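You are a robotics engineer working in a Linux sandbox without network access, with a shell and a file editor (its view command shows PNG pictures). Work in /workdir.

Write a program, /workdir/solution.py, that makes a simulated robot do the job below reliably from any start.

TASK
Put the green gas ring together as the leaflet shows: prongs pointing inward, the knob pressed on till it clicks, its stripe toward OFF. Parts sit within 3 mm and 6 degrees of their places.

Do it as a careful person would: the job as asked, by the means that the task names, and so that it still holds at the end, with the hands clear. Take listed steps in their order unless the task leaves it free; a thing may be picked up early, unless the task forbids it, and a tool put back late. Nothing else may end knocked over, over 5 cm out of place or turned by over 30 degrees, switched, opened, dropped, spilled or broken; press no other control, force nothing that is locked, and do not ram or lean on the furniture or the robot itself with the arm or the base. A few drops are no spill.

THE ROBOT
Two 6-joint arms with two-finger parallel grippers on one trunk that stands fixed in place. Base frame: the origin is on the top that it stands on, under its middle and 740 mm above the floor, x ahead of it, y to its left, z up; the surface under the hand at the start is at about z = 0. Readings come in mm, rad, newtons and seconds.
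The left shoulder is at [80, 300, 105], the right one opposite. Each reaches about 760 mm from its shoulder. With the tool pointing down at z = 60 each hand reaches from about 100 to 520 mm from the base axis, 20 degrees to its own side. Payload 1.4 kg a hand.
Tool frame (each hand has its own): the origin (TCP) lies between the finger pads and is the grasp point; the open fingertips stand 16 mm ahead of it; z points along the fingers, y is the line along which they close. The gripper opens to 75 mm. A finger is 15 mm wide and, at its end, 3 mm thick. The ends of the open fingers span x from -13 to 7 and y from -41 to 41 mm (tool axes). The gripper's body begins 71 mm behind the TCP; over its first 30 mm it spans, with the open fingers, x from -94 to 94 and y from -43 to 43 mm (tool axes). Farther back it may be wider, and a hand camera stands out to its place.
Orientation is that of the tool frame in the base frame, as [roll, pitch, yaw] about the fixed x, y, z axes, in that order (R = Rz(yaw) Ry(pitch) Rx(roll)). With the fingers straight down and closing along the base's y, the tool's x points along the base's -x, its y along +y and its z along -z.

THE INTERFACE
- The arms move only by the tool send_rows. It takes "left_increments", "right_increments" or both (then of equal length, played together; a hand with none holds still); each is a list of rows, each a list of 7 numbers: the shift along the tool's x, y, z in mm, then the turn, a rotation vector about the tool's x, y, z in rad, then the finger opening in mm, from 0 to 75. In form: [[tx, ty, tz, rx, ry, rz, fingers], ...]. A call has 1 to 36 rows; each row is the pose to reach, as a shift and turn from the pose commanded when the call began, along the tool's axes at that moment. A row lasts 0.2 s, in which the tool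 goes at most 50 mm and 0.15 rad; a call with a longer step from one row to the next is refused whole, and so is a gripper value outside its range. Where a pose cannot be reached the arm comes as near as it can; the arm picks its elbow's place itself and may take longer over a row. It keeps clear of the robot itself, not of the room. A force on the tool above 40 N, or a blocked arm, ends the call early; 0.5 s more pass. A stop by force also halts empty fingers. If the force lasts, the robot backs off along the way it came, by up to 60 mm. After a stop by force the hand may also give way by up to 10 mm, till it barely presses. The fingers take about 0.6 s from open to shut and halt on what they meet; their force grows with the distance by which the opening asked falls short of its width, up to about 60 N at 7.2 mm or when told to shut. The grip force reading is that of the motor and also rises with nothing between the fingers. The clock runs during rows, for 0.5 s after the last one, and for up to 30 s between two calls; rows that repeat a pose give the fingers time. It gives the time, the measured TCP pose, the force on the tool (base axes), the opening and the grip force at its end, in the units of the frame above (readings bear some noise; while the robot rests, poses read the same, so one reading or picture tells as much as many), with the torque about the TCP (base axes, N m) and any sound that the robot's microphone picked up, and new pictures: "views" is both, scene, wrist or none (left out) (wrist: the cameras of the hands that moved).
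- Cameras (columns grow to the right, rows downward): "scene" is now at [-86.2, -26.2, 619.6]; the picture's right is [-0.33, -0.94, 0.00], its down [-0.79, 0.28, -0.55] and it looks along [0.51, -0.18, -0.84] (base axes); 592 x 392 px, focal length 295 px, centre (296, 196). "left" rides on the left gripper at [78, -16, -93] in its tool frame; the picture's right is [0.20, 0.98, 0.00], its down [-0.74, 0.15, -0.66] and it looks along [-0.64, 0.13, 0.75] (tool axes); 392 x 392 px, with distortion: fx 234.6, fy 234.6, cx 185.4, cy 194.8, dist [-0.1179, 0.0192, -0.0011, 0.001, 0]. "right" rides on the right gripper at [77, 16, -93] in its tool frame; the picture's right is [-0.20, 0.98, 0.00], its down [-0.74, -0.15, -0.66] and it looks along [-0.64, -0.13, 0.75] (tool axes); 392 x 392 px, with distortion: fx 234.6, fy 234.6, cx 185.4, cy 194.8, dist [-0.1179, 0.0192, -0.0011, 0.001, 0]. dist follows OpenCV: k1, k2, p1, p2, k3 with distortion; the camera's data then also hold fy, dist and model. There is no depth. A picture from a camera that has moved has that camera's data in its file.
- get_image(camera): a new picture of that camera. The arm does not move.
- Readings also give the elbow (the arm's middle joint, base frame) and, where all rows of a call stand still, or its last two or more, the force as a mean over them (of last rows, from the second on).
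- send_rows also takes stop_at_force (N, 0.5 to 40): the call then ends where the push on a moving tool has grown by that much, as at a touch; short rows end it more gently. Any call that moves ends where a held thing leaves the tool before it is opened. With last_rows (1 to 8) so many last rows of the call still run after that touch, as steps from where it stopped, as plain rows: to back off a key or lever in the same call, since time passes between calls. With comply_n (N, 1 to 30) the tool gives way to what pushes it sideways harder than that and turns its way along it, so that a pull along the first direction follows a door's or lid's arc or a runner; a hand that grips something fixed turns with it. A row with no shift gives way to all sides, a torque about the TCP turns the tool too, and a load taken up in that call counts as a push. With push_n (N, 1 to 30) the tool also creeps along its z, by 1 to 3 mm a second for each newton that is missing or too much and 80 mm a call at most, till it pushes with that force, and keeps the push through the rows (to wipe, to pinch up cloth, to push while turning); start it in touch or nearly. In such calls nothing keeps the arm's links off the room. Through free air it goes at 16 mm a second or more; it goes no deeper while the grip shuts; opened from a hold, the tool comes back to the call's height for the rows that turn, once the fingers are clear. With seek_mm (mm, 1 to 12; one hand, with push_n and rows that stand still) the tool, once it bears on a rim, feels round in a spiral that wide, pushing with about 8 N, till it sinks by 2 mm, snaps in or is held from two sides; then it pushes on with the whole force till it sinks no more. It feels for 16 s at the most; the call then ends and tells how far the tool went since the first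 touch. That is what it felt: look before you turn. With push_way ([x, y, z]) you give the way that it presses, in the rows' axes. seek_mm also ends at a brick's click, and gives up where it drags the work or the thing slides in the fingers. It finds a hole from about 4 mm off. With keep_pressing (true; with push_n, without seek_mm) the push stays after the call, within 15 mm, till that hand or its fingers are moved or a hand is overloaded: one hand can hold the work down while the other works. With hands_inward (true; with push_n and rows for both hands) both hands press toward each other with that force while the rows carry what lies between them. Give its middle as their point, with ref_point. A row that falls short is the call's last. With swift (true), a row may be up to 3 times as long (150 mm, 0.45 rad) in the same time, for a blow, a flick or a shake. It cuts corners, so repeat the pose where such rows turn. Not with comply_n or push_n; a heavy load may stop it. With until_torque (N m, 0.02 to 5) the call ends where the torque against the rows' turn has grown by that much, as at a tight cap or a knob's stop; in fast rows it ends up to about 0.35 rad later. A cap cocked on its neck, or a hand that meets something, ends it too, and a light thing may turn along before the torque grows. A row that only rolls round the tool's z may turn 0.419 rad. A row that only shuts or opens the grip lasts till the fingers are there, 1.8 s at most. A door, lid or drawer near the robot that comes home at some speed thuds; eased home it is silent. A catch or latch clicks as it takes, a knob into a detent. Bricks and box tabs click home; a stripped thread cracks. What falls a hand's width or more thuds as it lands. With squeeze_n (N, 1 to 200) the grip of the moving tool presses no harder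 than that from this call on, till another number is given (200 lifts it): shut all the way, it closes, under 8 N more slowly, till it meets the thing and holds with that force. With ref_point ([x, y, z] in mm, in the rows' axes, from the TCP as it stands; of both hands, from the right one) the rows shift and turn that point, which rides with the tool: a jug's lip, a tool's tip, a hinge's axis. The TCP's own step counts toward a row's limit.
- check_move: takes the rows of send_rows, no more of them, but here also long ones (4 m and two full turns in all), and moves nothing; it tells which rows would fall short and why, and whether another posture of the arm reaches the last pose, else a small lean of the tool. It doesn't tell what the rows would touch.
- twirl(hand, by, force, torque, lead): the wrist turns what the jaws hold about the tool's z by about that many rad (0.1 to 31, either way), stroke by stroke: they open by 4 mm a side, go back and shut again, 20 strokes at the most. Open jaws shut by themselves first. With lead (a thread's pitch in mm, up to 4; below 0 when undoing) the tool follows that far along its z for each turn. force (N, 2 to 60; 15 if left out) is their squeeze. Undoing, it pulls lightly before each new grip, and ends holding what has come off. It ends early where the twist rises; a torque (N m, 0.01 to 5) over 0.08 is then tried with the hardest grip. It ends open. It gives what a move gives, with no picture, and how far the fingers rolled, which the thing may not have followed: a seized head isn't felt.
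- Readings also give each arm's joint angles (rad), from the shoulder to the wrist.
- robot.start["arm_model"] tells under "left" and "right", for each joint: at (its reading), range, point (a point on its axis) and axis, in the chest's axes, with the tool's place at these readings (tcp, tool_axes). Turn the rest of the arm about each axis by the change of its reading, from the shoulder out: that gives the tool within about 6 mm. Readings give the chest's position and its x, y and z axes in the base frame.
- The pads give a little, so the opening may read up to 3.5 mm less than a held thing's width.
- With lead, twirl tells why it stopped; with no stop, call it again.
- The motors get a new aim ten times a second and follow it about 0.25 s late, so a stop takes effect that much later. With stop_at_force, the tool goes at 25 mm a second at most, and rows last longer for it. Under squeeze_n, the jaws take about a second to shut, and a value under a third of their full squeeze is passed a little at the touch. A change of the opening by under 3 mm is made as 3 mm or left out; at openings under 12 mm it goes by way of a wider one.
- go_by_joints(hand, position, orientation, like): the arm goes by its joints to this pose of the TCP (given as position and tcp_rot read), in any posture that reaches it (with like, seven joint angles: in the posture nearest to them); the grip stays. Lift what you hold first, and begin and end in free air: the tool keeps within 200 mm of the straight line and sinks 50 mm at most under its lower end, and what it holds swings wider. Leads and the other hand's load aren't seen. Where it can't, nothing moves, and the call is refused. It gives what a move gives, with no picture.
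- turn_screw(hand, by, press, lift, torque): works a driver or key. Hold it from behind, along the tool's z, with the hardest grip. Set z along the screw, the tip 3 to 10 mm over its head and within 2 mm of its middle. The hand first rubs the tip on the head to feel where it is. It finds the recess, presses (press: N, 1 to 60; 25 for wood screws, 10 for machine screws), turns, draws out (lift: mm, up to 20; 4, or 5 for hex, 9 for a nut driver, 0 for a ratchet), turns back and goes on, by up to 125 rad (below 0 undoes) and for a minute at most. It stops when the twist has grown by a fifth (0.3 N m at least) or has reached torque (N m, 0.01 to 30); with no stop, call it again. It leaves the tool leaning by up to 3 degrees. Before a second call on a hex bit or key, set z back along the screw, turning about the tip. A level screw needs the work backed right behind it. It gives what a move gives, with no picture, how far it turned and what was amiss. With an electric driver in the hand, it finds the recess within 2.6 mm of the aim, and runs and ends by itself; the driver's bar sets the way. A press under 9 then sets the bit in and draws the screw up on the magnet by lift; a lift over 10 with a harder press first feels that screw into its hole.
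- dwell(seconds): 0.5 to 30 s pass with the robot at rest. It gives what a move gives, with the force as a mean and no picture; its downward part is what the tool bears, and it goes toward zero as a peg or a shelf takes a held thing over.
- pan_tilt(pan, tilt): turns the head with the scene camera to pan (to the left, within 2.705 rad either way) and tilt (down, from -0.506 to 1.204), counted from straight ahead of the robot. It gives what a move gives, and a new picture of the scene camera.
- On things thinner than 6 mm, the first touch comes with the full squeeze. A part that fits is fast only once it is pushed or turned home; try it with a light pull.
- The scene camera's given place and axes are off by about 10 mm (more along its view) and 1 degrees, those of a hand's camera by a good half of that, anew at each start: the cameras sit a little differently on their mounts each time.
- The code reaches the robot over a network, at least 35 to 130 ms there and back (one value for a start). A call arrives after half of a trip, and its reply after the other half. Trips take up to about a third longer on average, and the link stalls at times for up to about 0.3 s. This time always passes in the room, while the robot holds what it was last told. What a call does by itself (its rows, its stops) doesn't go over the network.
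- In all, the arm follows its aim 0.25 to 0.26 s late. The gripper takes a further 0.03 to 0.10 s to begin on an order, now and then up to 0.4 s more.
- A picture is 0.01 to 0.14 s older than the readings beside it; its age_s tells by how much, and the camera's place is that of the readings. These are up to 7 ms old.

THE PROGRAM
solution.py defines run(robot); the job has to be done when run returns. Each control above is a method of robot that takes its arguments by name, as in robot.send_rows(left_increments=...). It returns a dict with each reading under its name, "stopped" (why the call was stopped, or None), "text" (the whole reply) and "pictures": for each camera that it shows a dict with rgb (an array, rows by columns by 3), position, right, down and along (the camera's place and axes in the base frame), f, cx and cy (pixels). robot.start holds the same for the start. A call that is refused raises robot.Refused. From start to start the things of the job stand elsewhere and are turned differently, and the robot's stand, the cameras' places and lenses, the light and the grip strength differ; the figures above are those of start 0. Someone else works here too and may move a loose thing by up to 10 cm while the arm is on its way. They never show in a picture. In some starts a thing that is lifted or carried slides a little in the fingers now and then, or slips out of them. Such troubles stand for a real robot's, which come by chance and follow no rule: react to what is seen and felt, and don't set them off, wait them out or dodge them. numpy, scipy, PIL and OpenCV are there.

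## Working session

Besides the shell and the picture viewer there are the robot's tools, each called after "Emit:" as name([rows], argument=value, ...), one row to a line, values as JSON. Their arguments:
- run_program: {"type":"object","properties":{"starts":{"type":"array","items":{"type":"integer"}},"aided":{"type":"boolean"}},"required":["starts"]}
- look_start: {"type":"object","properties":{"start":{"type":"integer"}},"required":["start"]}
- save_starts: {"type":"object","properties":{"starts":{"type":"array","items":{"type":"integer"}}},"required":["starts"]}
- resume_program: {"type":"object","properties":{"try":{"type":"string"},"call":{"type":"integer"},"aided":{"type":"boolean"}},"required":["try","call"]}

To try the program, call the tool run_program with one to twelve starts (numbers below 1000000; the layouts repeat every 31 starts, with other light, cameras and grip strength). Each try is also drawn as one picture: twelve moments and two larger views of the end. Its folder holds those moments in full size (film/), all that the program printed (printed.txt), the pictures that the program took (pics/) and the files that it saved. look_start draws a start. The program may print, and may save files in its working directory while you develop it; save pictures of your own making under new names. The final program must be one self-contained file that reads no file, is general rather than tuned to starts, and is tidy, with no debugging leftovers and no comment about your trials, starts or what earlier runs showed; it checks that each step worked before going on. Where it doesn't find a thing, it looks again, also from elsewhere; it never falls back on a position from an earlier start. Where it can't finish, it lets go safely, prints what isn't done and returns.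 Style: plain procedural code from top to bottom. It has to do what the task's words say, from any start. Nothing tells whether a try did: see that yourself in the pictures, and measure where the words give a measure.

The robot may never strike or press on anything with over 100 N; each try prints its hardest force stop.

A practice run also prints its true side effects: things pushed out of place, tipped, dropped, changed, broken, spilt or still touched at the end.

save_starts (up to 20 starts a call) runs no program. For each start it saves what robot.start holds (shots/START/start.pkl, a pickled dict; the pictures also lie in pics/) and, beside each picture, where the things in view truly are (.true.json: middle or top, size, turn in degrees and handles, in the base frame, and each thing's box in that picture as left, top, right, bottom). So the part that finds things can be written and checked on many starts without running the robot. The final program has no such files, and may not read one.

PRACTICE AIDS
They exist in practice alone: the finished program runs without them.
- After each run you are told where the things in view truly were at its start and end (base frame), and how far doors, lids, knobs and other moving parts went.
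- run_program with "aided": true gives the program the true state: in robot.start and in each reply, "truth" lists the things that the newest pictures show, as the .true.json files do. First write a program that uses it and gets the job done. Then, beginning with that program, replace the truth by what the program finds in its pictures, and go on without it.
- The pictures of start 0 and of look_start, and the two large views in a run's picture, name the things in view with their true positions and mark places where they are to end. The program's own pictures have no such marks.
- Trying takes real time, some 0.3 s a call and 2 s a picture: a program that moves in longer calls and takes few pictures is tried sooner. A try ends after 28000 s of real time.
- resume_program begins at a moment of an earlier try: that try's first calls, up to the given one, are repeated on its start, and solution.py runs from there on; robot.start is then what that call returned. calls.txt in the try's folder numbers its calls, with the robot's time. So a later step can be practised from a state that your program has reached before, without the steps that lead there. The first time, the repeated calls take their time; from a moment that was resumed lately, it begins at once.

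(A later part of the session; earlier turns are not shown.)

```bash
cd /workdir/src; cat a_geo.py b_arm.py c_mesh.py d_shapes.py
```

```text
from contextlib import suppress
from functools import cache
from itertools import islice, product

import cv2
import numpy as np
from scipy.ndimage import gaussian_filter, map_coordinates, maximum_filter
from scipy.sparse.csgraph import dijkstra
from scipy.spatial.transform import Rotation

# ---------------------------------------------------------------------------
# Poses: 4 x 4 matrices, mm and rad
# ---------------------------------------------------------------------------

DEG = np.pi / 180
UP = np.array([0.0, 0.0, 1.0])


def rot(vector):
    return cv2.Rodrigues(np.array(vector, float))[0]


def rot_vector(R):
    return Rotation.from_matrix(R[:3, :3]).as_rotvec()


def pose(p=(0, 0, 0), R=np.eye(3)):
    T = np.eye(4)
    T[:3, :3], T[:3, 3] = R, p
    return T


def rx(a):
    return rot([a, 0, 0])


def ry(a):
    return rot([0, a, 0])


def rz(a):
    return rot([0, 0, a])


def inv(T):
    return pose(-T[:3, :3].T @ T[:3, 3], T[:3, :3].T)


def apply(T, points):
    return np.asarray(points, float) @ T[:3, :3].T + T[:3, 3]


def nudge(T, twist):
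    """T shifted and turned along its own axes."""
    return T @ pose(twist[:3], rot(twist[3:]))


def twist_to(A, B):
    """The twist for which nudge(A, twist) is B."""
    D = inv(A) @ B
    return np.r_[D[:3, 3], rot_vector(D)]


def adjoint(T):
    """Turns a twist about T's own frame into one about the frame that T is given in."""
    R = T[:3, :3]
    return np.block([[R, np.cross(T[:3, 3], R.T).T], [np.zeros((3, 3)), R]])


def spread(x, y, z, about_x, about_y, about_z):
    """A covariance from standard deviations in mm and degrees."""
    return np.diag(np.array([x, y, z, about_x * DEG, about_y * DEG, about_z * DEG]) ** 2)


def yaw_of(T):
    return np.arctan2(T[1, 0], T[0, 0])


def wrap(a):
    return (a + np.pi) % (2 * np.pi) - np.pi


def norm(v):
    return np.linalg.norm(v, axis=-1)


def unit(v):
    return v / (norm(v)[..., None] + 1e-12)


def bell(*deviations):
    return np.exp(-0.5 * sum(d * d for d in deviations))


# ---------------------------------------------------------------------------
# The arms
# ---------------------------------------------------------------------------

SIDE = {"left": 1, "right": -1}
UPPER_ARM, FOREARM, ELBOW_BEND, WRIST, HAND, CRANK = 264.0, 252.24, 0.2402, 74.0, 166.2, 44.0
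LOWEST = np.array([-2.583, -1.535, 0.33, -1.535, 0.035, -2.059])
HIGHEST = np.array([3.019, 2.059, 3.054, 1.535, 3.106, 2.059])
DOWN = np.diag([-1.0, 1.0, -1.0])


def other(hand):
    return "left" if hand == "right" else "right"


def foot(hand):
    return np.array([60.0, 300.0 * SIDE[hand], 105.0])


def links(hand, q):
    """The shoulder, elbow, wrist and roll joint, and the tool's pose."""
    s = SIDE[hand]
    A = rz(-s * q[0])
    shoulder = foot(hand) + 20 * A[:, 0]
    elbow = shoulder + UPPER_ARM * A @ ry(q[1]) @ UP
    wrist = elbow + FOREARM * A @ ry(q[1] + q[2] - ELBOW_BEND) @ UP
    R = A @ ry(q[1] + q[2] + q[3])
    roller = wrist + WRIST * R[:, 2]
    R = R @ rx(s * (np.pi / 2 - q[4])) @ rz(-s * q[5])
    return np.array([shoulder, elbow, wrist, roller]), pose(roller + R @ [CRANK, 0, HAND], R)


def forward(hand, q):
    return links(hand, q)[1]


def inverse(hand, T):
    """Joint angles for a tool pose; beyond the arm's length the elbow's angle falls below its range."""
    s = SIDE[hand]
    W = apply(T, [-CRANK, 0, -HAND]) - foot(hand)
    bearing = np.arctan2(W[1], W[0])
    M = rz(-bearing) @ T[:3, :3]
    pitch = np.arctan2(M[0, 2], M[2, 2]) % (2 * np.pi)
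    r, z = norm(W[:2]) - 20 - WRIST * np.sin(pitch), W[2] - WRIST * np.cos(pitch)
    c = (r * r + z * z - UPPER_ARM ** 2 - FOREARM ** 2) / (2 * UPPER_ARM * FOREARM)
    bend = np.arccos(np.clip(c, -1, 1))
    shoulder = np.arctan2(r, z) - np.arctan2(FOREARM * np.sin(bend), UPPER_ARM + FOREARM * np.cos(bend))
    return np.array([-s * bearing, shoulder, bend + ELBOW_BEND, pitch - shoulder - bend - ELBOW_BEND,
                     np.pi / 2 + s * np.arcsin(np.clip(M[1, 2], -1, 1)), -s * np.arctan2(M[1, 0], M[1, 1])])


def leeway(q):
    """How far the joints are from their limits, and the arm from its full length."""
    return min((q - LOWEST).min(), (HIGHEST - q).min(), 1.7 * (1 - np.cos((q[2] - ELBOW_BEND) / 2)))


# ---------------------------------------------------------------------------
# Shapes: triangles that hide things, and points on the edges that show in pictures
# ---------------------------------------------------------------------------

def loft(loops, tones, weights=None, spacing=2.0):
    """Joins closed loops by faces. Seen from outside, each loop runs to the right and the next lies above it.

    tones: how bright each band of faces looks (0 is like the background); weights: how far each loop's edge is trusted.
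    """
    V = np.array(loops, float)
    W = np.roll(V, -1, axis=1)
    N = unit(np.cross(W[1:] - V[:-1], V[1:] - W[:-1]))
    weights = np.ones(len(V)) if weights is None else weights
    triangles = np.concatenate([np.stack([V[:-1], W[:-1], W[1:]], 2), np.stack([V[:-1], W[1:], V[1:]], 2)])
    edges = []
    for i in range(len(V)):
        below, above = max(i - 1, 0), min(i, len(N) - 1)
        for j in range(V.shape[1]):
            tone = tones[below] if i else 0
            edges.append((V[i, j], W[i, j], N[above, j], N[below, j], tones[above], tone, weights[i]))
            if i < len(N):
                edges.append((V[i, j], V[i + 1, j], N[i, j - 1], N[i, j], tones[i], tones[i],
                              max(weights[i], weights[i + 1])))
    rows = []
    for a, b, left, right, left_tone, right_tone, weight in edges:
        length = norm(b - a)
        if length > 1e-6 and weight > 0:
            count = int(np.ceil(length / spacing))
            rows += [np.r_[a + (b - a) * (k + 0.5) / count, (b - a) / length, left, right, left_tone, right_tone,
                           weight * length / count / spacing] for k in range(count)]
    return {"triangles": triangles.reshape(-1, 3, 3), "edges": np.array(rows).reshape(-1, 15)}


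def moved(shape, T):
    edges = shape["edges"].copy()
    edges[:, :12] = (edges[:, :12].reshape(-1, 3) @ T[:3, :3].T).reshape(-1, 12)
    edges[:, :3] += T[:3, 3]
    return dict(shape, triangles=apply(T, shape["triangles"]), edges=edges)


def joined(shapes, **more):
    return dict({key: np.concatenate([s[key] for s in shapes]) for key in ("triangles", "edges")}, **more)


def level(outline, z):
    return np.c_[outline, np.full(len(outline), z)]


def circle(radius, z, count=48):
    a = np.arange(count) * 2 * np.pi / count
    return level(radius * np.c_[np.cos(a), np.sin(a)], z)


def oblong(x0, x1, half_width, z, corner=0.01, count=1):
    """A level rectangle with rounded corners."""
    points = []
    for k, (x, y) in enumerate([(x1 - corner, half_width - corner), (x0 + corner, half_width - corner),
                                (x0 + corner, corner - half_width), (x1 - corner, corner - half_width)]):
        a = (k + np.linspace(0, 1, count + 1)) * np.pi / 2
        points += list(np.c_[x + corner * np.cos(a), y + corner * np.sin(a)])
    return level(np.array(points), z)


def turned(profile, count=48):
    """A round shape from (radius, z, weight of this edge, tone of the face that follows)."""
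    return loft([circle(r, z, count) for r, z, _, _ in profile], [p[3] for p in profile], [p[2] for p in profile])


FINGER = [(-62, 7, -72, 26, 4), (-47, 7, -62, 22.6, 3.2), (-11, 7, -28.7, 7.5, 0.85), (16, 7, -5.2, 2.8, 0)]


@cache
def fingers_shape(opening):
    """Each row of FINGER is a section: z, front x, back x, and the outer and inner y from the pad."""
    loops = [[(front, inner, z), (front, outer, z), (back, min(outer, inner + 3), z), (back, inner, z)]
             for z, front, back, outer, inner in FINGER]
    loops = np.array(loops + [[(0, 1.5, 16)] * 4]) + [0, opening / 2, 0]
    return joined([loft(side, [-1] * 4, [0, 0.5, 1, 1, 0]) for side in (loops, loops[:, ::-1] * [1, -1, 1])],
                  mix=GREY, plain=True)


GREY = (0.33, 0.34, 0.33)
PLATE_TOP, SOCKET_DEPTH, SPINDLE_X, LEAFLET_LEAN = 57.4, 14.1, -112.4, 0.468
SOCKETS = [pose(R=rz(a * DEG)) @ pose([88.3, 0, 0]) for a in (45, -45, 135, -135)]


def stove_shape():
    plate = loft([oblong(-143.1, 103, 103, z, 14.8, 5) for z in (8, PLATE_TOP)] + [level(np.zeros((24, 2)), PLATE_TOP)],
                 [0, 0], [0, 0.5, 0], 4)
    socket = loft([oblong(-15.2, 15.2, 7, PLATE_TOP, 2.5, 2), oblong(-15.2, 15.2, 7, 70.7, 2.5, 2),
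                   oblong(-11.7, 11.7, 3.43, 70.7, 0.3, 2), oblong(-11.7, 11.7, 3.43, PLATE_TOP, 0.3, 2)],
                  [0, 0, -1], [0, 0.3, 1, 0])
    collar = turned([(20, PLATE_TOP, 0, 0), (20, 74, 0.3, 0), (12.8, 74, 1, -1), (12.8, PLATE_TOP, 0, 0)])
    boss = turned([(8.3, PLATE_TOP, 0, 0), (8.3, 60.4, 0.5, 0), (0, 60.4, 0, 0)], 24)
    spindle = turned([(2.93, 60.4, 1, -1), (2.93, 68.9, 1, -1), (0, 68.9, 0, 0)], 16)
    return joined([plate, collar, moved(joined([boss, spindle]), pose([SPINDLE_X, 0, 0]))]
                  + [moved(socket, T) for T in SOCKETS], mix=(0.1, 0.3, 0.6))


def dish_shape():
    return joined([turned([(60.3, 0, 0.5, -1), (66, 16.5, 1, -1), (62.5, 19, 0.5, -1), (58.85, 3.2, 0.3, -1),
                           (20.2, 0.8, 1, -1), (20.2, 0, 1, -1)], 64)], mix=(1, 0, 0))


def head_shape():
    return joined([turned([(12.3, 0, 0.3, 0), (12.3, 14.1, 0, 0), (27, 14.1, 0.5, 0), (27, 25, 1, 0), (18.1, 25, 0.5, 0),
                           (18.1, 31, 0.5, 0), (15.2, 31, 1, -1), (8.8, 20, 0.3, -2), (8.8, 0, 0, 0)])], mix=GREY)


def ring_shape():
    return joined([turned([(27, 0, 1, -1), (27, 13.4, 1, -1), (18.7, 13.4, 1, -1), (18.7, 0, 1, -1)])],
                  mix=(-0.5, -0.5, 1), plain=True)


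def cap_shape():
    return joined([turned([(18, 0, 0.3, -1), (18, 6.7, 0, -1), (28.5, 6.7, 1, -1), (28.5, 14.7, 1, -1),
                           (26.2, 17, 1, -1), (0, 17, 0, -1)])], mix=GREY)


def knob_shape():
    """The white stripe lies on the +x half of the fin. Disc and fin have rounded upper edges."""
    rounding = [(1 - np.cos(a), 1 - np.sin(a)) for a in np.linspace(0, np.pi / 2, 4)]
    disc = turned([(16.8, 0, 1, -1)] + [(16.8 - 1.5 * a, 11.2 - 1.5 * b, 1, -1) for a, b in rounding] + [(0, 11.2, 0, -1)], 32)
    sections = [(0, 11.2)] + [(1.8 * a, 26.9 - 1.8 * b) for a, b in rounding]
    fin = loft([oblong(inset - 16.4, 16.4 - inset, 5.2 - inset, z, 1.9 - inset, 3) for inset, z in sections]
               + [oblong(1.7, 14.7, 1.5, 26.9, 0.01, 3), level(np.tile([8.2, 0], (16, 1)), 26.9)],
               [-1] * 5 + [1], [0, 1, 1, 1, 1, 1.5, 0], 1.5)
    return joined([disc, fin], mix=GREY)


PRONG_OUTLINE = np.array([(-10.8, 0), (10.8, 0), (10.8, 55), (51.1, 63.8), (51.1, 68), (-4.6, 68), (-10.8, 57.8)])


def prong_shape():
    """The leg stands on the origin and the arm points along +x."""
    spine = np.array([(0, 8), (0, 8), (2, 60), (47, 66), (47, 66), (2, 60), (2, 60)])
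    plate = loft([level(spine, -2.95), level(PRONG_OUTLINE, -2.95), level(PRONG_OUTLINE, 2.95), level(spine, 2.95)],
                 [-1, -1, -1], [0, 1, 1, 0])
    return joined([moved(plate, pose(R=rx(np.pi / 2)))], mix=(1, 0, 0))


SLOT_PITCH = 40
SLOTS = [pose([0, k * SLOT_PITCH, 10]) for k in (1.5, 0.5, -0.5, -1.5)]


def rack_shape():
    board = loft([oblong(-33.4, 33.4, 77.1, z) for z in (0, 8.8)] + [level(np.zeros((8, 2)), 8.8)], [0, 0], [0.3, 0.5, 0], 3)
    holder = loft([oblong(-16.2, 16.2, 8.6, z, 2.5, 2) for z in (-1.2, 14)]
                  + [oblong(-12, 12, 4, z, 0.3, 2) for z in (14, 0)], [0, 0, -1], [0, 0.2, 0.2, 0])
    return joined([board] + [moved(holder, T) for T in SLOTS], mix=(1, 0, 0))


def leaflet_shape():
    """The sheet's lower edge lies on the y axis, and it leans toward +x. Its last two drawings show as dark patches."""
    def patch(outline, z, tone):
        return loft([level(outline, z), level(np.tile(np.mean(outline, axis=0), (len(outline), 1)), z)], [tone], [1, 0], 4)

    sheet = loft([oblong(0, 297, 210, 0), oblong(0, 297, 210, 0.5), level(np.tile([150, 0], (8, 1)), 0.5)], [0, 0], [0, 1, 0], 8)
    drawings = [[(12, -162), (77, -162), (77, -108), (12, -108)], [(12, -2), (46, -47), (60, -47), (76, -2), (47, 51), (33, 51)]]
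    return moved(joined([sheet] + [patch(outline, 1, -1) for outline in drawings], mix=GREY), pose(R=ry(LEAFLET_LEAN - np.pi / 2)))
```

```bash
cd /workdir/src; cat e_fit.py f_belief.py g_room.py
```

```text
# ---------------------------------------------------------------------------
# Fitting a shape to a picture
# ---------------------------------------------------------------------------

def project(picture, X):
    """Pixels of points given in the camera's frame."""
    z = np.maximum(X[..., 2], 1.0)
    x, y = X[..., 0] / z, X[..., 1] / z
    if "dist" in picture:
        k1, k2, p1, p2, _ = picture["dist"]
        r2 = np.minimum(x * x + y * y, 2.5)
        k = 1 + k1 * r2 + k2 * r2 * r2
        x, y = x * k + 2 * p1 * x * y + p2 * (r2 + 2 * x * x), y * k + p1 * (r2 + 2 * y * y) + 2 * p2 * x * y
    return np.stack([picture["f"] * x + picture["cx"], picture.get("fy", picture["f"]) * y + picture["cy"]], -1)


def sample(image, uv):
    return cv2.remap(image, uv.astype(np.float32), None, cv2.INTER_LINEAR, borderMode=cv2.BORDER_REPLICATE)


def hidden(X, triangles):
    """Which points lie behind a triangle; both in the camera's frame."""
    a, b, c = triangles.astype(np.float32).transpose(1, 0, 2)
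    n = unit(np.cross(b - a, c - a))
    depth = (n * a).sum(1)
    a, b, c, n, depth = (v[depth < 0] for v in (a, b, c, n, depth))
    X = X.astype(np.float32)
    behind = X @ n.T < depth - 0.25
    for p, q in ((a, b), (b, c), (c, a)):
        behind &= X @ np.cross(p, q).T <= 0
    return behind.any(1)


def in_picture(shot, X):
    """Which points (camera frame) fall on free pixels."""
    height, width = shot["free"].shape
    u, v = np.moveaxis(project(shot, X).round().astype(int), -1, 0)
    inside = (X[..., 2] > 30) & (norm(X[..., :2]) < 1.5 * X[..., 2]) & (u > 2) & (v > 2) & (u < width - 3) & (v < height - 3)
    return inside & shot["free"][v.clip(0, height - 1), u.clip(0, width - 1)]


def visible_edges(shot, shape, T, blockers=(), cropped=True):
    """The edge points of a shape at T (camera frame) that show, with their contrast's sign (0: either)."""
    E = shape["edges"]
    X = apply(T, E[:, :3])
    ray = unit(X) @ T[:3, :3]
    left, right = -(E[:, 6:9] * ray).sum(1), -(E[:, 9:12] * ray).sum(1)
    sharp = (E[:, 6:9] * E[:, 9:12]).sum(1) < 0.85
    outline = (left > 0) != (right > 0)
    crease = (left > 0) & (right > 0) & (sharp | (E[:, 12] != E[:, 13]))
    sign = np.where(outline & (E[:, 12] == E[:, 13]), np.sign(left) * E[:, 12], E[:, 12] - E[:, 13])
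    if shape.get("plain"):
        crease &= sign != 0
    index = np.flatnonzero(outline | crease)
    if cropped:
        index = index[in_picture(shot, X[index])]
    index = index[~hidden(X[index], np.concatenate([apply(T, shape["triangles"]), *blockers]))]
    scale = norm(np.cross(E[index, 3:6], ray[index])) * shot["f"] / norm(X[index])
    return {"index": index, "points": E[index, :3], "along": E[index, 3:6], "sign": np.sign(sign[index]),
            "weight": E[index, 14] * np.minimum(scale, 1.5)}


def widened(mask, pixels):
    return cv2.dilate(mask, cv2.getStructuringElement(cv2.MORPH_ELLIPSE, (2 * pixels + 1,) * 2)) > 0


def covered(shot, shape, T, pixels=3):
    """The pixels on and next to a shape at T (camera frame)."""
    mask = np.zeros(shot["rgb"].shape[:2], np.uint8)
    X = apply(T, shape["triangles"])
    for triangle in project(shot, X[(X[..., 2] > 10).all(1)]).round().astype(np.int32):
        cv2.fillConvexPoly(mask, triangle, 1)
    return widened(mask, pixels)


def lined(shot, shape, T, blockers):
    """The pixels next to a shape's edges."""
    mask = np.zeros(shot["rgb"].shape[:2], np.uint8)
    u, v = project(shot, apply(T, visible_edges(shot, shape, T, blockers)["points"])).round().astype(int).T
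    mask[v, u] = 1
    return widened(mask, 3)


def edge_geometry(shot, edges, T):
    """Pixels of the edge points, the unit vectors to their left, and how the pixels move with a twist of T."""
    X = apply(T, edges["points"])
    uv = project(shot, X)
    by_shift = np.stack([(project(shot, X + 0.01 * T[:3, k]) - uv) / 0.01 for k in range(3)], -1)
    by_turn = np.cross(edges["points"][:, None, :], by_shift)
    along = unit((by_shift @ edges["along"][:, :, None])[..., 0])
    return uv, np.c_[along[:, 1], -along[:, 0]], np.concatenate([by_shift, by_turn], -1)


def brightness(shot, shape, blur):
    key = (shape["mix"], blur)
    if key not in shot:
        grey = shot["rgb"].astype(np.float32) @ np.float32(shape["mix"])
        shot[key] = cv2.GaussianBlur(grey, (0, 0), blur)
    return shot[key]


def match_edges(shot, shape, edges, T, reach):
    """For each edge point: how far to its left the picture's edge lies, how clear that is, and the Jacobian."""
    uv, normal, J = edge_geometry(shot, edges, T)
    steps = np.arange(-reach - 1.25, reach + 1.3, 0.5)
    across = uv[:, None] + steps[:, None] * normal[:, None]
    aside = 0.8 * normal[:, None, ::-1] * [1, -1]
    grey = brightness(shot, shape, 0.6)
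    profile = sum(sample(grey, across + k * aside) for k in (-1, 0, 1)) / 3
    slope = (profile[:, 3:] - profile[:, :-3]) / 1.5
    steps = (steps[3:] + steps[:-3]) / 2
    slope = np.where(edges["sign"][:, None] == 0, np.abs(slope), slope * edges["sign"][:, None])
    before, middle, after = slope[:, :-2], slope[:, 1:-1], slope[:, 2:]
    peak = (middle >= before) & (middle > after) & (middle > 0)
    clear = np.where(peak, middle ** 2 / (middle ** 2 + 16), 0)
    merit = clear * np.abs(middle) ** 0.25 * np.exp(-0.5 * (steps[1:-1] / (0.7 * reach)) ** 2)
    best = np.arange(len(uv)), merit.argmax(1)
    fine = 0.25 * (after[best] - before[best]) / np.maximum(2 * middle[best] - before[best] - after[best], 1e-6)
    return steps[1:-1][best[1]] + np.clip(fine, -0.25, 0.25), clear[best], (normal[:, :, None] * J).sum(1)


def refine(shot, shape, edges, T, guess, prior, reaches):
    """Gauss-Newton on the edges. Gives the pose, the picture's information on it, and the share of edges found."""
    for reach in reaches:
        offset, clear, J = match_edges(shot, shape, edges, T, reach)
        known, step = twist_to(T, guess), np.zeros(6)
        for _ in range(4):
            miss = offset - J @ step
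            agree = clear / (1 + (miss / (0.4 * reach)) ** 2) ** 2
            weighted = J.T * (agree * edges["weight"])
            information = weighted @ J
            step = np.linalg.solve(information + prior, weighted @ offset + prior @ known)
        T = nudge(T, step)
    found = clear * np.exp(-0.5 * (miss / 0.7) ** 2)
    return T, information, found @ edges["weight"] / edges["weight"].sum()


def some_edges(edges, count):
    """That many of the edge points, spread by their weight."""
    total = np.cumsum(edges["weight"])
    index = np.searchsorted(total, (np.arange(count) + 0.5) / count * total[-1])
    return {key: value[index] for key, value in edges.items()}


def agreement(shot, shape, blur, uv, normal, sign):
    """For each row of pixels uv: how well the blurred picture has edges there that run as expected, from -1 to 1."""
    key = (shape["mix"], blur, "slopes")
    if key not in shot:
        grey = brightness(shot, shape, blur)
        slopes = np.dstack([cv2.Sobel(grey, -1, 1, 0), cv2.Sobel(grey, -1, 0, 1)]) / 8
        shot[key] = slopes / (norm(slopes)[..., None] + 3.5 / blur) * shot["free"][..., None]
    met = cv2.remap(shot[key], uv.astype(np.float32), None, cv2.INTER_LINEAR)
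    met = met[..., 0] * normal[:, 0].astype(np.float32) + met[..., 1] * normal[:, 1].astype(np.float32)
    return np.where(sign == 0, met * met, met * np.abs(met) * sign.astype(np.float32)).mean(1)


def likely_twists(shot, shape, edges, T, covariance, count):
    """Tries many poses round T on a blurred picture and gives the best unlike ones."""
    rng, edges = np.random.default_rng(0), some_edges(edges, 240)
    uv, normal, J = edge_geometry(shot, edges, T)
    root = np.linalg.cholesky(covariance)
    _, sizes, modes = np.linalg.svd((normal[:, :, None] * J).sum(1) @ root / np.sqrt(len(uv)), full_matrices=False)
    root = root @ modes.T
    to_pixels = (J @ root).reshape(-1, 6).T

    def score(draws, blur):
        pixels = uv + (draws @ to_pixels).reshape(len(draws), -1, 2)
        return agreement(shot, shape, blur, pixels, normal, edges["sign"]) - 0.002 * (draws ** 2).sum(1)

    draws = rng.normal(size=(int(np.clip(np.prod(1 + 1.5 * sizes), 200, 12000)), 6)) * 1.2 * (sizes > 0.4)
    draws[0] = 0
    for blur, keep, jitter in ((1.8, 60, 1.2), (1.4, 30, 0.7), (1.0, 30, 0.4)):
        draws = draws[np.argsort(-score(draws, blur))[:keep]]
        trials = draws[:, None] + rng.normal(size=(len(draws), 24, 6)) * np.minimum(jitter / sizes, 0.4)
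        trials[:, 0] = draws
        draws = trials[np.arange(len(draws)), score(trials.reshape(-1, 6), blur).reshape(-1, 24).argmax(1)]
    chosen = []
    for draw in draws[np.argsort(-score(draws, 1.0))]:
        if all(norm((draw - taken) * sizes) > 1.2 for taken in chosen):
            chosen.append(draw)
    return [root @ draw for draw in chosen[:count]]


def locate(shot, shape, guess, covariance, blockers=(), tries=5):
    """Finds a shape near a guessed pose (camera frame). None if too little of it would show."""
    shot, edges = dict(shot), visible_edges(shot, shape, guess, blockers)
    if edges["weight"].sum() < 8:
        return None
    prior, best = np.linalg.inv(covariance), None
    for twist in likely_twists(shot, shape, edges, guess, covariance, tries):
        T = nudge(guess, twist)
        for reaches in ((3, 2), (2, 1.5, 1.5)):
            edges = visible_edges(shot, shape, T, blockers)
            if edges["weight"].sum() < 8:
                break
            T, information, share = refine(shot, shape, edges, T, guess, prior, reaches)
        else:
            off = twist_to(guess, T)
            merit = share - 0.003 * off @ prior @ off
            if best is None or merit > best["merit"]:
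                best = {"pose": T, "information": information, "share": share, "merit": merit,
                        "amount": edges["weight"].sum()}
    return best


def grid_round(centre, radius, step):
    line = np.arange(-(radius // step), radius // step + 1) * step
    offsets = np.stack(np.meshgrid(line, line), -1).reshape(-1, 2)
    return level(centre[:2] + offsets[norm(offsets) <= radius], 0)


def scan(shot, shape, centre, radius, yaws, step):
    """Tries a shape all over the table within a radius. Gives (agreement, pose) for the best places, apart from each other."""
    shot, view, size = dict(shot), inv(shot["camera"]), min(np.ptp(shape["triangles"].reshape(-1, 3), axis=0)[:2])
    shape = dict(shape, edges=np.random.default_rng(0).permutation(shape["edges"])[:max(900, len(shape["edges"]) // 3)])
    places = grid_round(centre, radius, step)
    places = places[in_picture(dict(shot, free=np.ones_like(shot["free"])), apply(view, places + 10 * UP))]
    cells = (places[:, :2] // (0.33 * shot["camera"][2, 3])) @ [1, 1000]
    found = []
    for cell in np.unique(cells):
        members = places[cells == cell]
        middle = members.mean(0)
        shifts = ((members - middle) @ view[:3, :3].T).astype(np.float32)
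        blur = max(0.8, round(1.2 * step * shot["f"] / norm(apply(view, middle))) / 2)
        for yaw in yaws:
            T = view @ pose(middle, rz(yaw))
            edges = visible_edges(shot, shape, T, cropped=False)
            if len(edges["weight"]) == 0:
                continue
            edges = some_edges(edges, 80)
            uv = project(shot, apply(T, edges["points"]).astype(np.float32) + shifts[:, None])
            score = agreement(shot, shape, blur, uv, edge_geometry(shot, edges, T)[1], edges["sign"])
            found += [(score[i], members[i], yaw) for i in np.argsort(-score)[:12]]
    best = []
    for score, place, yaw in sorted(found, key=lambda f: -f[0]):
        if len(best) < 4 and all(norm(place - T[:3, 3]) > 0.45 * size for _, T in best):
            best.append((score, pose(place, rz(yaw))))
    return best


# ---------------------------------------------------------------------------
# What the pictures have taught: one Kalman filter for the joints' offsets, the cameras' mounts,
# the poses of the stove and of the loose thing that is being looked at, and a level shift of each arm
# ---------------------------------------------------------------------------

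OFFSETS = {"left": slice(0, 6), "right": slice(12, 18)}
MOUNT = {"left": slice(6, 12), "right": slice(18, 24)}
SLOT = {"stove": slice(24, 30), "loose": slice(30, 36)}
SHIFT = {"left": slice(36, 38), "right": slice(38, 40)}
DRAWN_MOUNT = {hand: pose([77.6, -16 * s, -93.4], rz(-11.71 * DEG * s) @ ry(-41.03 * DEG) @ rz(np.pi / 2))
               for hand, s in SIDE.items()}
PICTURE_NOISE = spread(1.2, 1.0, 1.1, 0.28, 0.28, 0.28)

belief = {}


def begin_belief():
    belief.update(mean=np.zeros(40), covariance=np.eye(40))
    for hand in SIDE:
        restart(MOUNT[hand], 0, spread(3.5, 3.5, 7, 0.35, 0.35, 0.35))
        forget_arm(hand)


def restart(rows, mean, covariance):
    P = belief["covariance"]
    P[rows], P[:, rows] = 0, 0
    belief["mean"][rows], P[rows, rows] = mean, covariance


def forget_arm(hand):
    restart(OFFSETS[hand], 0, np.diag(np.array([1.3, 0.7, 0.7, 2, 2, 3]) * DEG) ** 2)
    restart(SHIFT[hand], 0, np.diag([7, 7]) ** 2)


def on_table(mm, degrees):
    return spread(mm, mm, 0.01, 0.001, 0.001, degrees)


def suppose(slot, T, covariance):
    """Forgets where a thing was and takes it to be about at T."""
    belief[slot] = T[:3, :3]
    restart(SLOT[slot], np.r_[T[:3, 3], 0, 0, 0], covariance)


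def flat(x, y, yaw=0.0):
    return pose([x, y, 0], rz(yaw))


def place_of(slot, mean=None):
    state = (belief["mean"] if mean is None else mean)[SLOT[slot]]
    return pose(state[:3], rot(state[3:]) @ belief[slot])


def mount(hand, mean=None):
    return nudge(DRAWN_MOUNT[hand], (belief["mean"] if mean is None else mean)[MOUNT[hand]])


def true_tool(hand, q, mean=None):
    mean = belief["mean"] if mean is None else mean
    return flat(*mean[SHIFT[hand]]) @ forward(hand, q + mean[OFFSETS[hand]])


def joints_for(hand, T):
    """The readings at which the tool truly is at T."""
    return inverse(hand, flat(*-belief["mean"][SHIFT[hand]]) @ T) - belief["mean"][OFFSETS[hand]]


def camera_of(shot, mean=None):
    return true_tool(shot["hand"], shot["joints"], mean) @ mount(shot["hand"], mean)


def sight(shot, shape, expected, noise, enough):
    """Fits a shape whose pose in the camera's frame is expected(mean), give or take the noise, and learns from it."""
    mean, P = belief["mean"], belief["covariance"]
    guess = expected(mean)
    H = np.array([twist_to(guess, expected(mean + 1e-4 * e)) / 1e-4 for e in np.eye(len(mean))]).T
    C = H @ P @ H.T + noise
    fit = locate(shot, shape, guess, C)
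    while fit and fit["share"] < 0.55 and (again := locate(shot, shape, fit["pose"], C / 2, tries=10)):
        if again["share"] < fit["share"] + 0.06:
            break
        fit = again
    if fit is None or fit["merit"] < enough:
        return None
    belief["mean"] = mean + P @ H.T @ np.linalg.solve(C, twist_to(guess, fit["pose"]))
    gain = fit["information"] @ np.linalg.inv(np.eye(6) + C @ fit["information"])
    P = P - P @ H.T @ gain @ H @ P
    belief["covariance"] = (P + P.T) / 2
    return fit


def sight_fingers(shot):
    return sight(dict(shot, free=above_gripper()), fingers_shape(shot["opening"]),
                 lambda mean: inv(mount(shot["hand"], mean)), spread(0.2, 0.2, 0.2, 0.05, 0.05, 0.05), 0.45)


def sight_standing(shot, slot, shape, enough):
    """Fits a thing that is at rest in the room."""
    def expected(mean):
        return inv(camera_of(shot, mean)) @ place_of(slot, mean)

    A = adjoint(inv(expected(belief["mean"])))
    return sight(shot, shape, expected, A @ PICTURE_NOISE @ A.T, enough)


def above_gripper():
    free = np.ones((392, 392), bool)
    free[292:] = False
    return free


def beside_fingers(shot):
    """The pixels of a hand's picture that the gripper leaves free."""
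    return above_gripper() & ~covered(shot, fingers_shape(shot["opening"]), inv(mount(shot["hand"])))


# ---------------------------------------------------------------------------
# What the arms must keep clear of: boxes by name
# ---------------------------------------------------------------------------

MAST = pose([38, 0, 0], ry(-0.38))

obstacles, room = {}, {}


def box(T, low, high):
    return inv(T @ pose(np.add(low, high) / 2)), np.subtract(high, low) / 2


def bounds(shape):
    corners = shape["triangles"].reshape(-1, 3)
    return corners.min(0), corners.max(0)


def begin_room():
    obstacles.clear()
    room.clear()
    room["kit"] = []
    obstacles["table"] = box(np.eye(4), [-2000, -2000, -100], [2000, 2000, 0])
    obstacles["mast"] = box(MAST, [-100, -45, 60], [15, 45, 700])
    obstacles["mast's foot"] = box(np.eye(4), [-120, -50, 0], [20, 50, 110])
    for hand in SIDE:
        obstacles[hand] = box(flat(*foot(hand)[:2]), [-36, -40, 0], [36, 40, 140])


def leaning_box(T, right, left):
    """A leaflet and its stand, from the pose of its lower edge."""
    return box(T @ pose(R=ry(LEAFLET_LEAN)), [0, right, -50], [130, left, 297])


def fence(frame, back, right, left):
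    """Puts up the wall, and keeps the arms high beside the kit, where other things and their leaflets stand."""
    obstacles["wall"] = box(frame, [back + 150, -3000, 0], [back + 900, 3000, 1500])
    for side, edge in (("right side", right), ("left side", left)):
        s = np.sign(edge)
        for layer, start, height in (("low", 45, 55), ("tall", 150, 140)):
            obstacles[side, layer] = box(frame @ pose([0, edge + s * (start + 500), 0]), [-900, -500, 0], [900, 500, height])
        sheet = leaning_box(frame @ pose([50, s * (max(abs(edge) + 30, 430) + 230), 0]), -230, 230)
        obstacles.pop((side, "leaflet"), None)
        if gaps(np.array([foot(hand) for hand in SIDE]), 150, [sheet])[0] > 0:
            obstacles[side, "leaflet"] = sheet


@cache
def gripper_balls(hand, opening=None):
    """The gripper's body, the camera on its stalk and any fingers but for their tips, as rows of x, y, z and radius."""
    balls = [(x, y, z, 2) for x in np.linspace(-92, 10, 5) for y in np.linspace(-43, 43, 5) for z in (-73, -101)]
    balls += [(85, -18 * SIDE[hand], -103, 22), (45, -12 * SIDE[hand], -130, 20), (-CRANK, 0, -125, 45)]
    for z, front, back, outer, _ in FINGER[:3] if opening is not None else []:
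        for s in (-1, 1):
            balls += [(front, s * (opening / 2 + outer), z, 0), ((front + back) / 2, s * (opening + outer) / 2, z, 2),
                      (back, s * (opening / 2 + 3), z, 2)]
    return np.array(balls)


def tip_balls(opening):
    return np.array([(0, s * (opening / 2 + 1), 12, 5) for s in (-1, 1)])


def shape_balls(shape, T):
    points = apply(T, shape["edges"][::max(1, len(shape["edges"]) // 60), :3])
    return np.c_[points, np.zeros(len(points))]


def gaps(points, radii, boxes):
    """How far the nearest of these balls is from each box."""
    frames, halves = np.array([b[0] for b in boxes]), np.array([b[1] for b in boxes])
    outside = np.abs(points @ frames[:, :3, :3].transpose(0, 2, 1) + frames[:, None, :3, 3]) - halves[:, None]
    return (norm(np.maximum(outside, 0)) + np.minimum(outside.max(2), 0) - radii).min(1)


def arm_gaps(hand, q, balls, boxes):
    """The gaps of the forearm, the wrist and of balls that ride with the tool, at these readings."""
    (_, elbow, wrist, roller), T = links(hand, q + belief["mean"][OFFSETS[hand]])
    points = np.vstack([apply(T, balls[:, :3]), np.linspace(elbow, wrist, 5), roller]) + [*belief["mean"][SHIFT[hand]], 0]
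    return gaps(points, np.r_[balls[:, 3], [45] * 6], boxes)


def fold_gap(hand, q, opening):
    """How far the gripper and forearm are from where the robot would stop them for its upper arm, the pedestals and the mast."""
    (shoulder, elbow, wrist, _), T = links(hand, q)
    balls = np.array([(82, -19 * SIDE[hand], -119, 39), (-43, 0, -156, 54), (-26, 0, -80, 66)]
                     + [(x, s * (opening / 2 + y), z, r) for s in (-1, 1)
                        for x, y, z, r in ((1, 16, -60, 36), (-43, -10, -63, 62), (-1, 1, -6, 35))])
    points, along = apply(T, balls[:, :3]), unit(elbow - shoulder)
    nearest = shoulder + np.clip((points - shoulder) @ along, 0, UPPER_ARM)[:, None] * along
    return min((norm(points - nearest) - balls[:, 3]).min() - 22, gaps(points, balls[:, 3], BODY).min(),
               gaps(np.linspace(elbow, wrist, 9), 75, BODY[-1:])[0])


BODY = [box(flat(*foot(hand)[:2]), [-x, -y, 0], [x, y, z]) for x, y, z in ((14, 80, 54), (17, 17, 135)) for hand in SIDE]
BODY += [box(np.eye(4), [-20, -20, 0], [20, 20, 63]), box(MAST, [0, -4, 0], [0, 4, 700])]
```

```bash
cd /workdir/src; cat h_move.py k_a_prong.py
```

```text
# ---------------------------------------------------------------------------
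# Moving
# ---------------------------------------------------------------------------

OUTWARD, BACKWARD = -1.15, -2.2

now = {}


class Setback(Exception):
    """A step did not go as it should."""


class Lost(Setback):
    """A thing is not where it was."""

    def __init__(self, name):
        super().__init__(f"lost sight of the {name}")
        self.name = name


class Hopeless(Exception):
    """The job cannot be finished."""


def call(control, **arguments):
    """Uses one of the robot's controls and keeps its reply as the newest reading."""
    try:
        now["reading"] = getattr(now["robot"], control)(**arguments)
    except now["robot"].Refused as refusal:
        raise Setback(f"{control} was refused: {refusal}") from None
    now["snaps"] += "snap" in str(now["reading"].get("heard"))
    return now["reading"]


def reading(hand, name):
    return now["reading"][f"{hand}_{name}"]


def measured(hand):
    return pose(reading(hand, "position"), Rotation.from_euler("xyz", reading(hand, "tcp_rot")).as_matrix())


def joints(hand):
    return inverse(hand, measured(hand))


def tool(hand):
    return true_tool(hand, joints(hand))


def aim_for(hand, T):
    """The reading at which the tool truly is at T."""
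    return forward(hand, joints_for(hand, T))


def take_aim(hand):
    """Makes the commanded pose a known one: that where the tool is."""
    now["aim"][hand] = measured(hand)
    with suppress(Setback):
        call("go_by_joints", hand=hand, position=list(map(float, reading(hand, "position"))),
             orientation=list(map(float, reading(hand, "tcp_rot"))))


def rows_to(hand, aims):
    rows, last = [], np.zeros(3)
    for T in aims:
        twist = twist_to(now["aim"][hand], T)
        last = min(twist[3:], twist[3:] - 2 * np.pi * unit(twist[3:]), key=lambda turn: norm(turn - last))
        rows.append([*map(float, twist[:3]), *map(float, last), now["opening"][hand]])
    return {f"{hand}_increments": rows}


def in_reach(hand, aims):
    """Asks the robot whether it can go through these poses without meeting itself."""
    some = [aims[int(i)] for i in np.linspace(0, len(aims) - 1, min(len(aims), 36)).round()]
    try:
        now["why"] = now["robot"].check_move(**rows_to(hand, some))["text"]
        return "every row is in reach" in now["why"]
    except now["robot"].Refused as e:
        now["why"] = str(e)
        return False


def move(hand, aims):
    """Plays poses as rows."""
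    while aims:
        count = next((i for i, T in enumerate(aims[:36]) if norm(twist_to(now["aim"][hand], T)[3:]) > 2), 36)
        part, aims = aims[:count], aims[count:]
        reply = call("send_rows", **rows_to(hand, part))
        now["aim"][hand] = part[-1]
        if reply["stopped"] or "out of reach" in reply["text"]:
            take_aim(hand)
            if reply["stopped"]:
                raise Setback(f"the {hand} arm was stopped: {reply['stopped']}")
            return


def line(A, B, mm=12.0):
    twist = twist_to(A, B)
    count = int(max(norm(twist[:3]) / mm, norm(twist[3:]) / 0.08)) + 1
    return [nudge(A, twist * (i + 1) / count) for i in range(count)]


def set_fingers(hand, opening):
    now["opening"][hand] = float(opening)
    move(hand, [now["aim"][hand]] * 4)


def joint_steps(hand, postures, mm=30.0):
    """Postures along straight lines in joint space, near enough together to be rows."""
    steps = [postures[0]]
    for a, b in zip(postures, postures[1:]):
        tools = [forward(hand, q) for q in np.linspace(a, b, 7)]
        twists = np.array([twist_to(A, B) for A, B in zip(tools, tools[1:])])
        count = int(6 * max(norm(twists[:, :3]).max() / mm, norm(twists[:, 3:]).max() / 0.125)) + 1
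        steps += list(np.linspace(a, b, count + 1)[1:])
    return steps


def raised(hand, q, mm):
    """The tool that much higher: straight up, or swung up from the shoulder where the wrist cannot follow."""
    T = forward(hand, q)
    higher = inverse(hand, pose(mm * UP) @ T)
    return higher if leeway(higher) > 0.03 else q - np.array([0, mm / max(norm((T[:3, 3] - foot(hand))[:2]), 200), 0, 0, 0, 0])


def high_posture(turn, roll=0.0):
    return np.array([turn, -0.1, 1.6, 1.3, np.pi / 2, roll])


def folded_posture(turn, roll=0.0):
    return np.array([turn, -0.6, 1.97, 1.5, np.pi / 2, roll])


def upright_posture(turn):
    return np.array([turn, 0.0, 1.0, 1.5, np.pi / 2, 0.0])


def travel_boxes():
    """The obstacles and the layer in which loose things lie."""
    return [*obstacles.values(), box(np.eye(4), [-2000, -2000, -100], [2000, 2000, 45])]


def span(hand):
    return max(reading(hand, "gripper_width"), now["opening"][hand])


def carried_balls(hand):
    """The gripper and its load, which may have slid down unseen."""
    balls = [gripper_balls(hand, span(hand)), tip_balls(span(hand))]
    if hand in now["held"]:
        balls += [shape_balls(now["held"][hand]["shape"], now["held"][hand]["pose"] @ pose(-slid * UP)) for slid in (0, 12)]
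    return np.vstack(balls)


def ways(hand, goal):
    """Ways to a posture that keep 20 mm from everything, or gain that gap as they leave their ends; short ones first."""
    start, balls, boxes = inverse(hand, now["aim"][hand]), carried_balls(hand), travel_boxes()

    def detours(q):
        up = raised(hand, q, 40)
        return [[], [up], [raised(hand, q, 90)], [up, high_posture(q[0], q[5])], [up, high_posture(0.6 * q[0], q[5])],
                [raised(hand, q, 60), high_posture(q[0])], [up, folded_posture(q[0])], [folded_posture(q[0])],
                [up, raised(hand, q, 90) * [0.7, 1, 1, 1, 1, 1]]]

    candidates = [[start, *out, *back[::-1], goal] for out in detours(start) for back in detours(goal)]
    for postures in sorted(candidates, key=lambda c: (np.abs(np.diff(c, axis=0)) @ [1, 1, 1, 0.5, 0.5, 0.3]).sum()):
        if any(leeway(q) < 0.01 for q in postures[1:]):
            continue
        steps = joint_steps(hand, postures)
        aims = [forward(hand, q) for q in steps]
        gone = np.r_[0, np.cumsum(norm(np.diff([T[:3, 3] for T in aims], axis=0)))][:, None]
        found = np.array([np.r_[arm_gaps(hand, q, balls, boxes), fold_gap(hand, q, span(hand)) + 20] for q in steps])
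        if (found + 2 > np.minimum(20, np.minimum(found[0] + 0.15 * gone, found[-1] + 0.15 * (gone[-1] - gone)))).all():
            yield aims[1:]


def can_stand(hand, *poses):
    """Asks the robot whether the tool could come down through these poses."""
    aims = [aim_for(hand, T) for T in poses]
    return any(in_reach(hand, way + aims) for way in islice(ways(hand, raised(hand, joints_for(hand, poses[0]), 25)), 2))


def travel(hand, goal, then=()):
    """Goes to a posture, if there is a way and the poses that are to follow are in reach too."""
    for aims in islice(ways(hand, goal), 3):
        if in_reach(hand, aims) and (not then or in_reach(hand, aims[::3] + aims[-1:] + list(then))):
            move(hand, line(now["aim"][hand], aims[0], 15)[:-1] + aims + aims[-1:])
            return True
    return False


def rest(hand, goal):
    return np.abs(inverse(hand, now["aim"][hand]) - goal).max() < 0.03 or travel(hand, goal)


def park(hand):
    """Takes the arm out of the other one's way: high up and outward where there is room for that, else folded."""
    upright = [upright_posture(turn) for turn in (OUTWARD, BACKWARD)]
    roomy = [q for q in upright if arm_gaps(hand, q, carried_balls(hand), travel_boxes()).min() > 40]
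    return any(rest(hand, q) for q in [*roomy[:1], folded_posture(OUTWARD)])


def lift(hand):
    q = inverse(hand, now["aim"][hand])
    aims = [forward(hand, p) for p in joint_steps(hand, [q, raised(hand, q, 15), raised(hand, q, 35)], 5)[1:]]
    if in_reach(hand, aims):
        move(hand, aims)


def snap(hand):
    shot = dict(now["robot"].get_image(camera=hand)["pictures"][hand], hand=hand, joints=joints(hand),
                opening=reading(hand, "gripper_width"))
    return dict(shot, free=beside_fingers(shot))


def without_load(shot):
    """The same picture with the pixels of the held part left out."""
    held = now["held"].get(shot["hand"])
    if held is None:
        return shot
    return dict(shot, free=shot["free"] & ~covered(shot, held["shape"], inv(mount(shot["hand"])) @ held["pose"]))


def viewpoints(hand, point, distance, seed=0, along=np.zeros(3)):
    """Postures from which the hand's camera has a point in its clear upper half.

    The first are near, free of glare, along the given line, and do not look past the stove's edge.
    """
    rng, ray = np.random.default_rng(seed), unit(np.array([0, -0.33, 1]))
    balls, boxes, rated, aside = carried_balls(hand), travel_boxes(), [], gaps(point[None], 0, [obstacles["stove"]])[0]
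    for _ in range(400):
        lean, far = rng.uniform(-0.5, 0.5), distance * rng.uniform(0.9, 1.6)
        R = rot([*rng.normal(0, 0.15, 2), 0]) @ rz(rng.uniform(-np.pi, np.pi)) @ ry(lean) @ DOWN
        q = joints_for(hand, pose(point - R @ apply(mount(hand), far * ray), R))
        sightline = R @ mount(hand)[:3, :3] @ ray
        glare = max(0.5 - np.arccos(-UP @ sightline), 0)
        if leeway(q) > 0.06 and arm_gaps(hand, q, balls, boxes)[:-1].min() > 25 and fold_gap(hand, q, span(hand)) > 10:
            passing = gaps(point - np.arange(0, 200, 10)[:, None] * sightline, 0, [obstacles["stove"]])[0]
            rated.append((far / distance + 0.5 * max(-lean, 0) + glare - 1.5 * min(abs(along @ sightline), 0.7)
                          + (aside > 0) * np.clip(min(aside, 30) - passing, 0, 30) / 20, q))
    return [q for _, q in sorted(rated, key=lambda r: r[0])]


# ---------------------------------------------------------------------------
# How a prong sits in the fingers. The camera sees it edge on, where only its corners show how far it has slid
# ---------------------------------------------------------------------------

# Ways to sit: how far it has slid down and strayed along its arm, in mm, and by how many degrees it has swung round the pads.
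SLIPS, SWINGS = np.mgrid[-3:22.1:0.5, -4:4.1:0.5, -6:6.1:0.5], np.mgrid[-5:5.1:0.5, -6:6.1:0.5, -24:24.1:0.5]
SLIDES = SLIPS[0, :, 0, 0]
CORNER_WEIGHTS = (3.5, 3.5, 1.5, 2, 2, 1.5, 1.5)


def corner_odds(shot, T, slid, k, rim, places):
    """The log odds that corner k of the prong lies at these x and z in the frame T (camera frame); zero if it is hidden.

    A corner shows as a step in brightness across the prong's thickness, with even iron on its inner side.
    """
    corner, lowered = PRONG_OUTLINE[k], T @ pose(-slid * UP)
    eye = inv(lowered)[[0, 2], 3]
    ends = [PRONG_OUTLINE[(k + s) % 7] for s in (-1, 1)
            if unit(eye - corner) @ (s * unit(PRONG_OUTLINE[(k + s) % 7] - corner)[::-1] * [1, -1]) > 0.08]
    across = np.linspace(-2, 2, 5)
    across = across[~hidden(apply(lowered, [(corner[0], y, corner[1]) for y in across]), apply(lowered, shape_of("prong")["triangles"]))]
    if not ends or len(across) < 2:
        return 0
    low, high = (np.array([bound(p) + margin for p in places]) for bound, margin in ((np.min, -1), (np.max, 1)))
    x, z = np.mgrid[low[0]:high[0]:0.5, low[1]:high[1]:0.5]
    if corner[1] == 0:
        x, z = x + 0.6 * np.sign(corner[0]) * np.clip(rim - z, -1, 1), np.maximum(z, rim)
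    X = apply(T, np.stack(np.broadcast_arrays(x[..., None], across, z[..., None]), -1)).reshape(-1, 3)
    seen = np.float32(~hidden(X, shot["fingers"]) & in_picture(shot, X)).reshape(-1, len(across))
    uv, ways = project(shot, X), [np.diff(project(shot, apply(lowered, [(p[0], 0, p[1]) for p in (corner, end)])), axis=0) for end in ends]

    def profile(way, pixels):
        along = uv[:, None] + unit(way) * pixels[:, None]
        colours = sample(shot["smooth"], along.reshape(len(x), -1, 2)).reshape(*seen.shape, len(pixels), 3)
        return (colours * seen[..., None, None]).sum(1) / np.maximum(seen.sum(1), 1)[:, None, None]

    inside = np.array([profile(way, np.linspace(1.6, np.clip(norm(way[0]) - 1.2, 1.7, 7), 5)) for way in ways])
    tone = np.log((inside.mean((0, 2)) + 4) / (shot["iron"] + 4))
    over = profile(max(ways, key=norm), np.arange(-2.25, 2.3, 0.75))
    steps = ((over[:, 2:] - over[:, :-2]) ** 2).sum(2)
    merit = (bell(np.maximum(tone.mean(1) - 0.3, 0) / 0.15, (tone[:, 2] - tone[:, 0]) / 0.15)
             * steps[:, 2] / (steps[:, 2] + 4 * inside.var(2).sum(2).mean(0) + 100) * steps[:, 2] / (steps.max(1) + 1e-6))
    merit = gaussian_filter(maximum_filter(merit.reshape(x.shape), (1, 2)), 0.7)
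    odds = np.minimum(seen.sum(1) / 3, 1).reshape(x.shape) * np.log((0.1 + merit) / 0.3)
    return map_coordinates(odds, [2 * (p - start) for p, start in zip(places, low)], order=1, mode="nearest")


def prong_evidence(shot, held, seat, ways):
    """The log odds that a picture gives to these ways of sitting in the fingers, over a seat (camera frame)."""
    T, pad = inv(mount(shot["hand"])) @ held["gripped"], pad_of(held)[[0, 2]]
    rim = SOCKET_DEPTH - (inv(seat) @ T)[2, 3]
    fingers = moved(fingers_shape(shot["opening"]), inv(mount(shot["hand"])))
    smooth = cv2.GaussianBlur(shot["rgb"].astype(np.float32), (0, 0), 0.5)
    on_fingers = above_gripper() & ~widened(np.uint8(~covered(shot, fingers, np.eye(4), 0)), 3)
    shot = dict(shot, free=above_gripper(), fingers=fingers["triangles"], smooth=smooth, iron=np.median(smooth[on_fingers], axis=0))
    total, cos, sin = np.zeros(ways[0].shape), np.cos(ways[2] * DEG), np.sin(ways[2] * DEG)
    for k, (x, z) in enumerate(PRONG_OUTLINE - pad):
        places = pad[0] + ways[1] + x * cos + z * sin, pad[1] - ways[0] + z * cos - x * sin
        total += CORNER_WEIGHTS[k] * corner_odds(shot, T, held["slid"], k, rim, places)
    return total


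def pad_of(held):
    return apply(inv(held["gripped"]), 10 * UP)


def slipped(held, slid, strayed, swung):
    return held["gripped"] @ pose(pad_of(held) + [strayed, 0, -slid], ry(swung * DEG)) @ pose(-pad_of(held))


def begin_prong(held):
    """Takes the prong's present pose in the fingers as the one from which its slide is counted."""
    held.update(gripped=held["pose"], slid=0.0, chances=bell(SLIDES + 0.5), evidence=None, sure=True)


def follow_swing(shot, held, seat):
    """Takes a prong of known length to have swung if the picture speaks clearly for that, and counts pictures that fit nothing."""
    odds = np.exp(prong_evidence(shot, held, seat, SWINGS))
    priors = bell(SWINGS[0] / 1.5, SWINGS[1], SWINGS[2] / 1.5), bell(SWINGS[0] / 1.8, SWINGS[1] / 2, SWINGS[2] / 12) * (abs(SWINGS[2]) > 4)
    steady, swung = (odds * prior / prior.sum() for prior in priors)
    trace("   swing", np.log(steady.sum()), np.log(swung.sum()), SWINGS.reshape(3, -1)[:, gaussian_filter(swung, 1).argmax()])
    if swung.sum() > (7 if swung.sum() > 0.3 else 25) * steady.sum():
        held["pose"] = slipped(held, *SWINGS.reshape(3, -1)[:, gaussian_filter(swung, 1).argmax()])
        trace("SWUNG", twist_to(held["gripped"], held["pose"]))
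        begin_prong(held)
    elif max(steady.sum(), swung.sum()) < 0.22:
        held["unseen"] += 1


def follow_prong(shot, held, seat):
    """Updates where the prong sits in the fingers, over a seat (camera frame). What has been felt there outweighs pictures."""
    if held["felt"] and held["looks"] < 2:
        follow_swing(shot, held, seat)
    evidence = prong_evidence(shot, held, seat, SLIPS)
    held["looks"] += 1
    loosened = np.maximum(SLIPS[0], 0) + held["loosened"]
    usual = bell(SLIPS[1] / (0.5 + 0.05 * loosened), SLIPS[2] / (0.5 + 0.09 * loosened))
    usual /= usual.sum((1, 2), keepdims=True)
    before = gaussian_filter(held["chances"] / held["chances"].sum(), 0.6)
    further = np.cumsum(before) / np.cumsum(before).sum()
    before = bell(SLIDES) if held["felt"] else before + (0.2 if held["looks"] < 3 else 0.04) * further
    chances = before * (usual * np.exp(evidence)).sum((1, 2))
    near = bell((SLIDES - SLIDES[gaussian_filter(chances, 2).argmax()]) / 2.5) * chances
    slid = near @ SLIDES / near.sum()
    if held["evidence"] is not None and abs(slid - held["slid"]) < 2:
        evidence = (evidence + held["evidence"]) / 2
    weights = bell((SLIPS[0] - slid) / 0.7) * usual * np.exp(evidence)
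    strayed, swung = (np.average(values, weights=weights) for values in SLIPS[1:])
    held.update(pose=slipped(held, slid, strayed, swung), slid=slid, chances=chances, evidence=evidence,
                sure=chances[np.abs(SLIDES - slid) < 3].sum() > 0.9 * chances.sum())
    trace("   prong", slid, strayed, swung, held["sure"])
```

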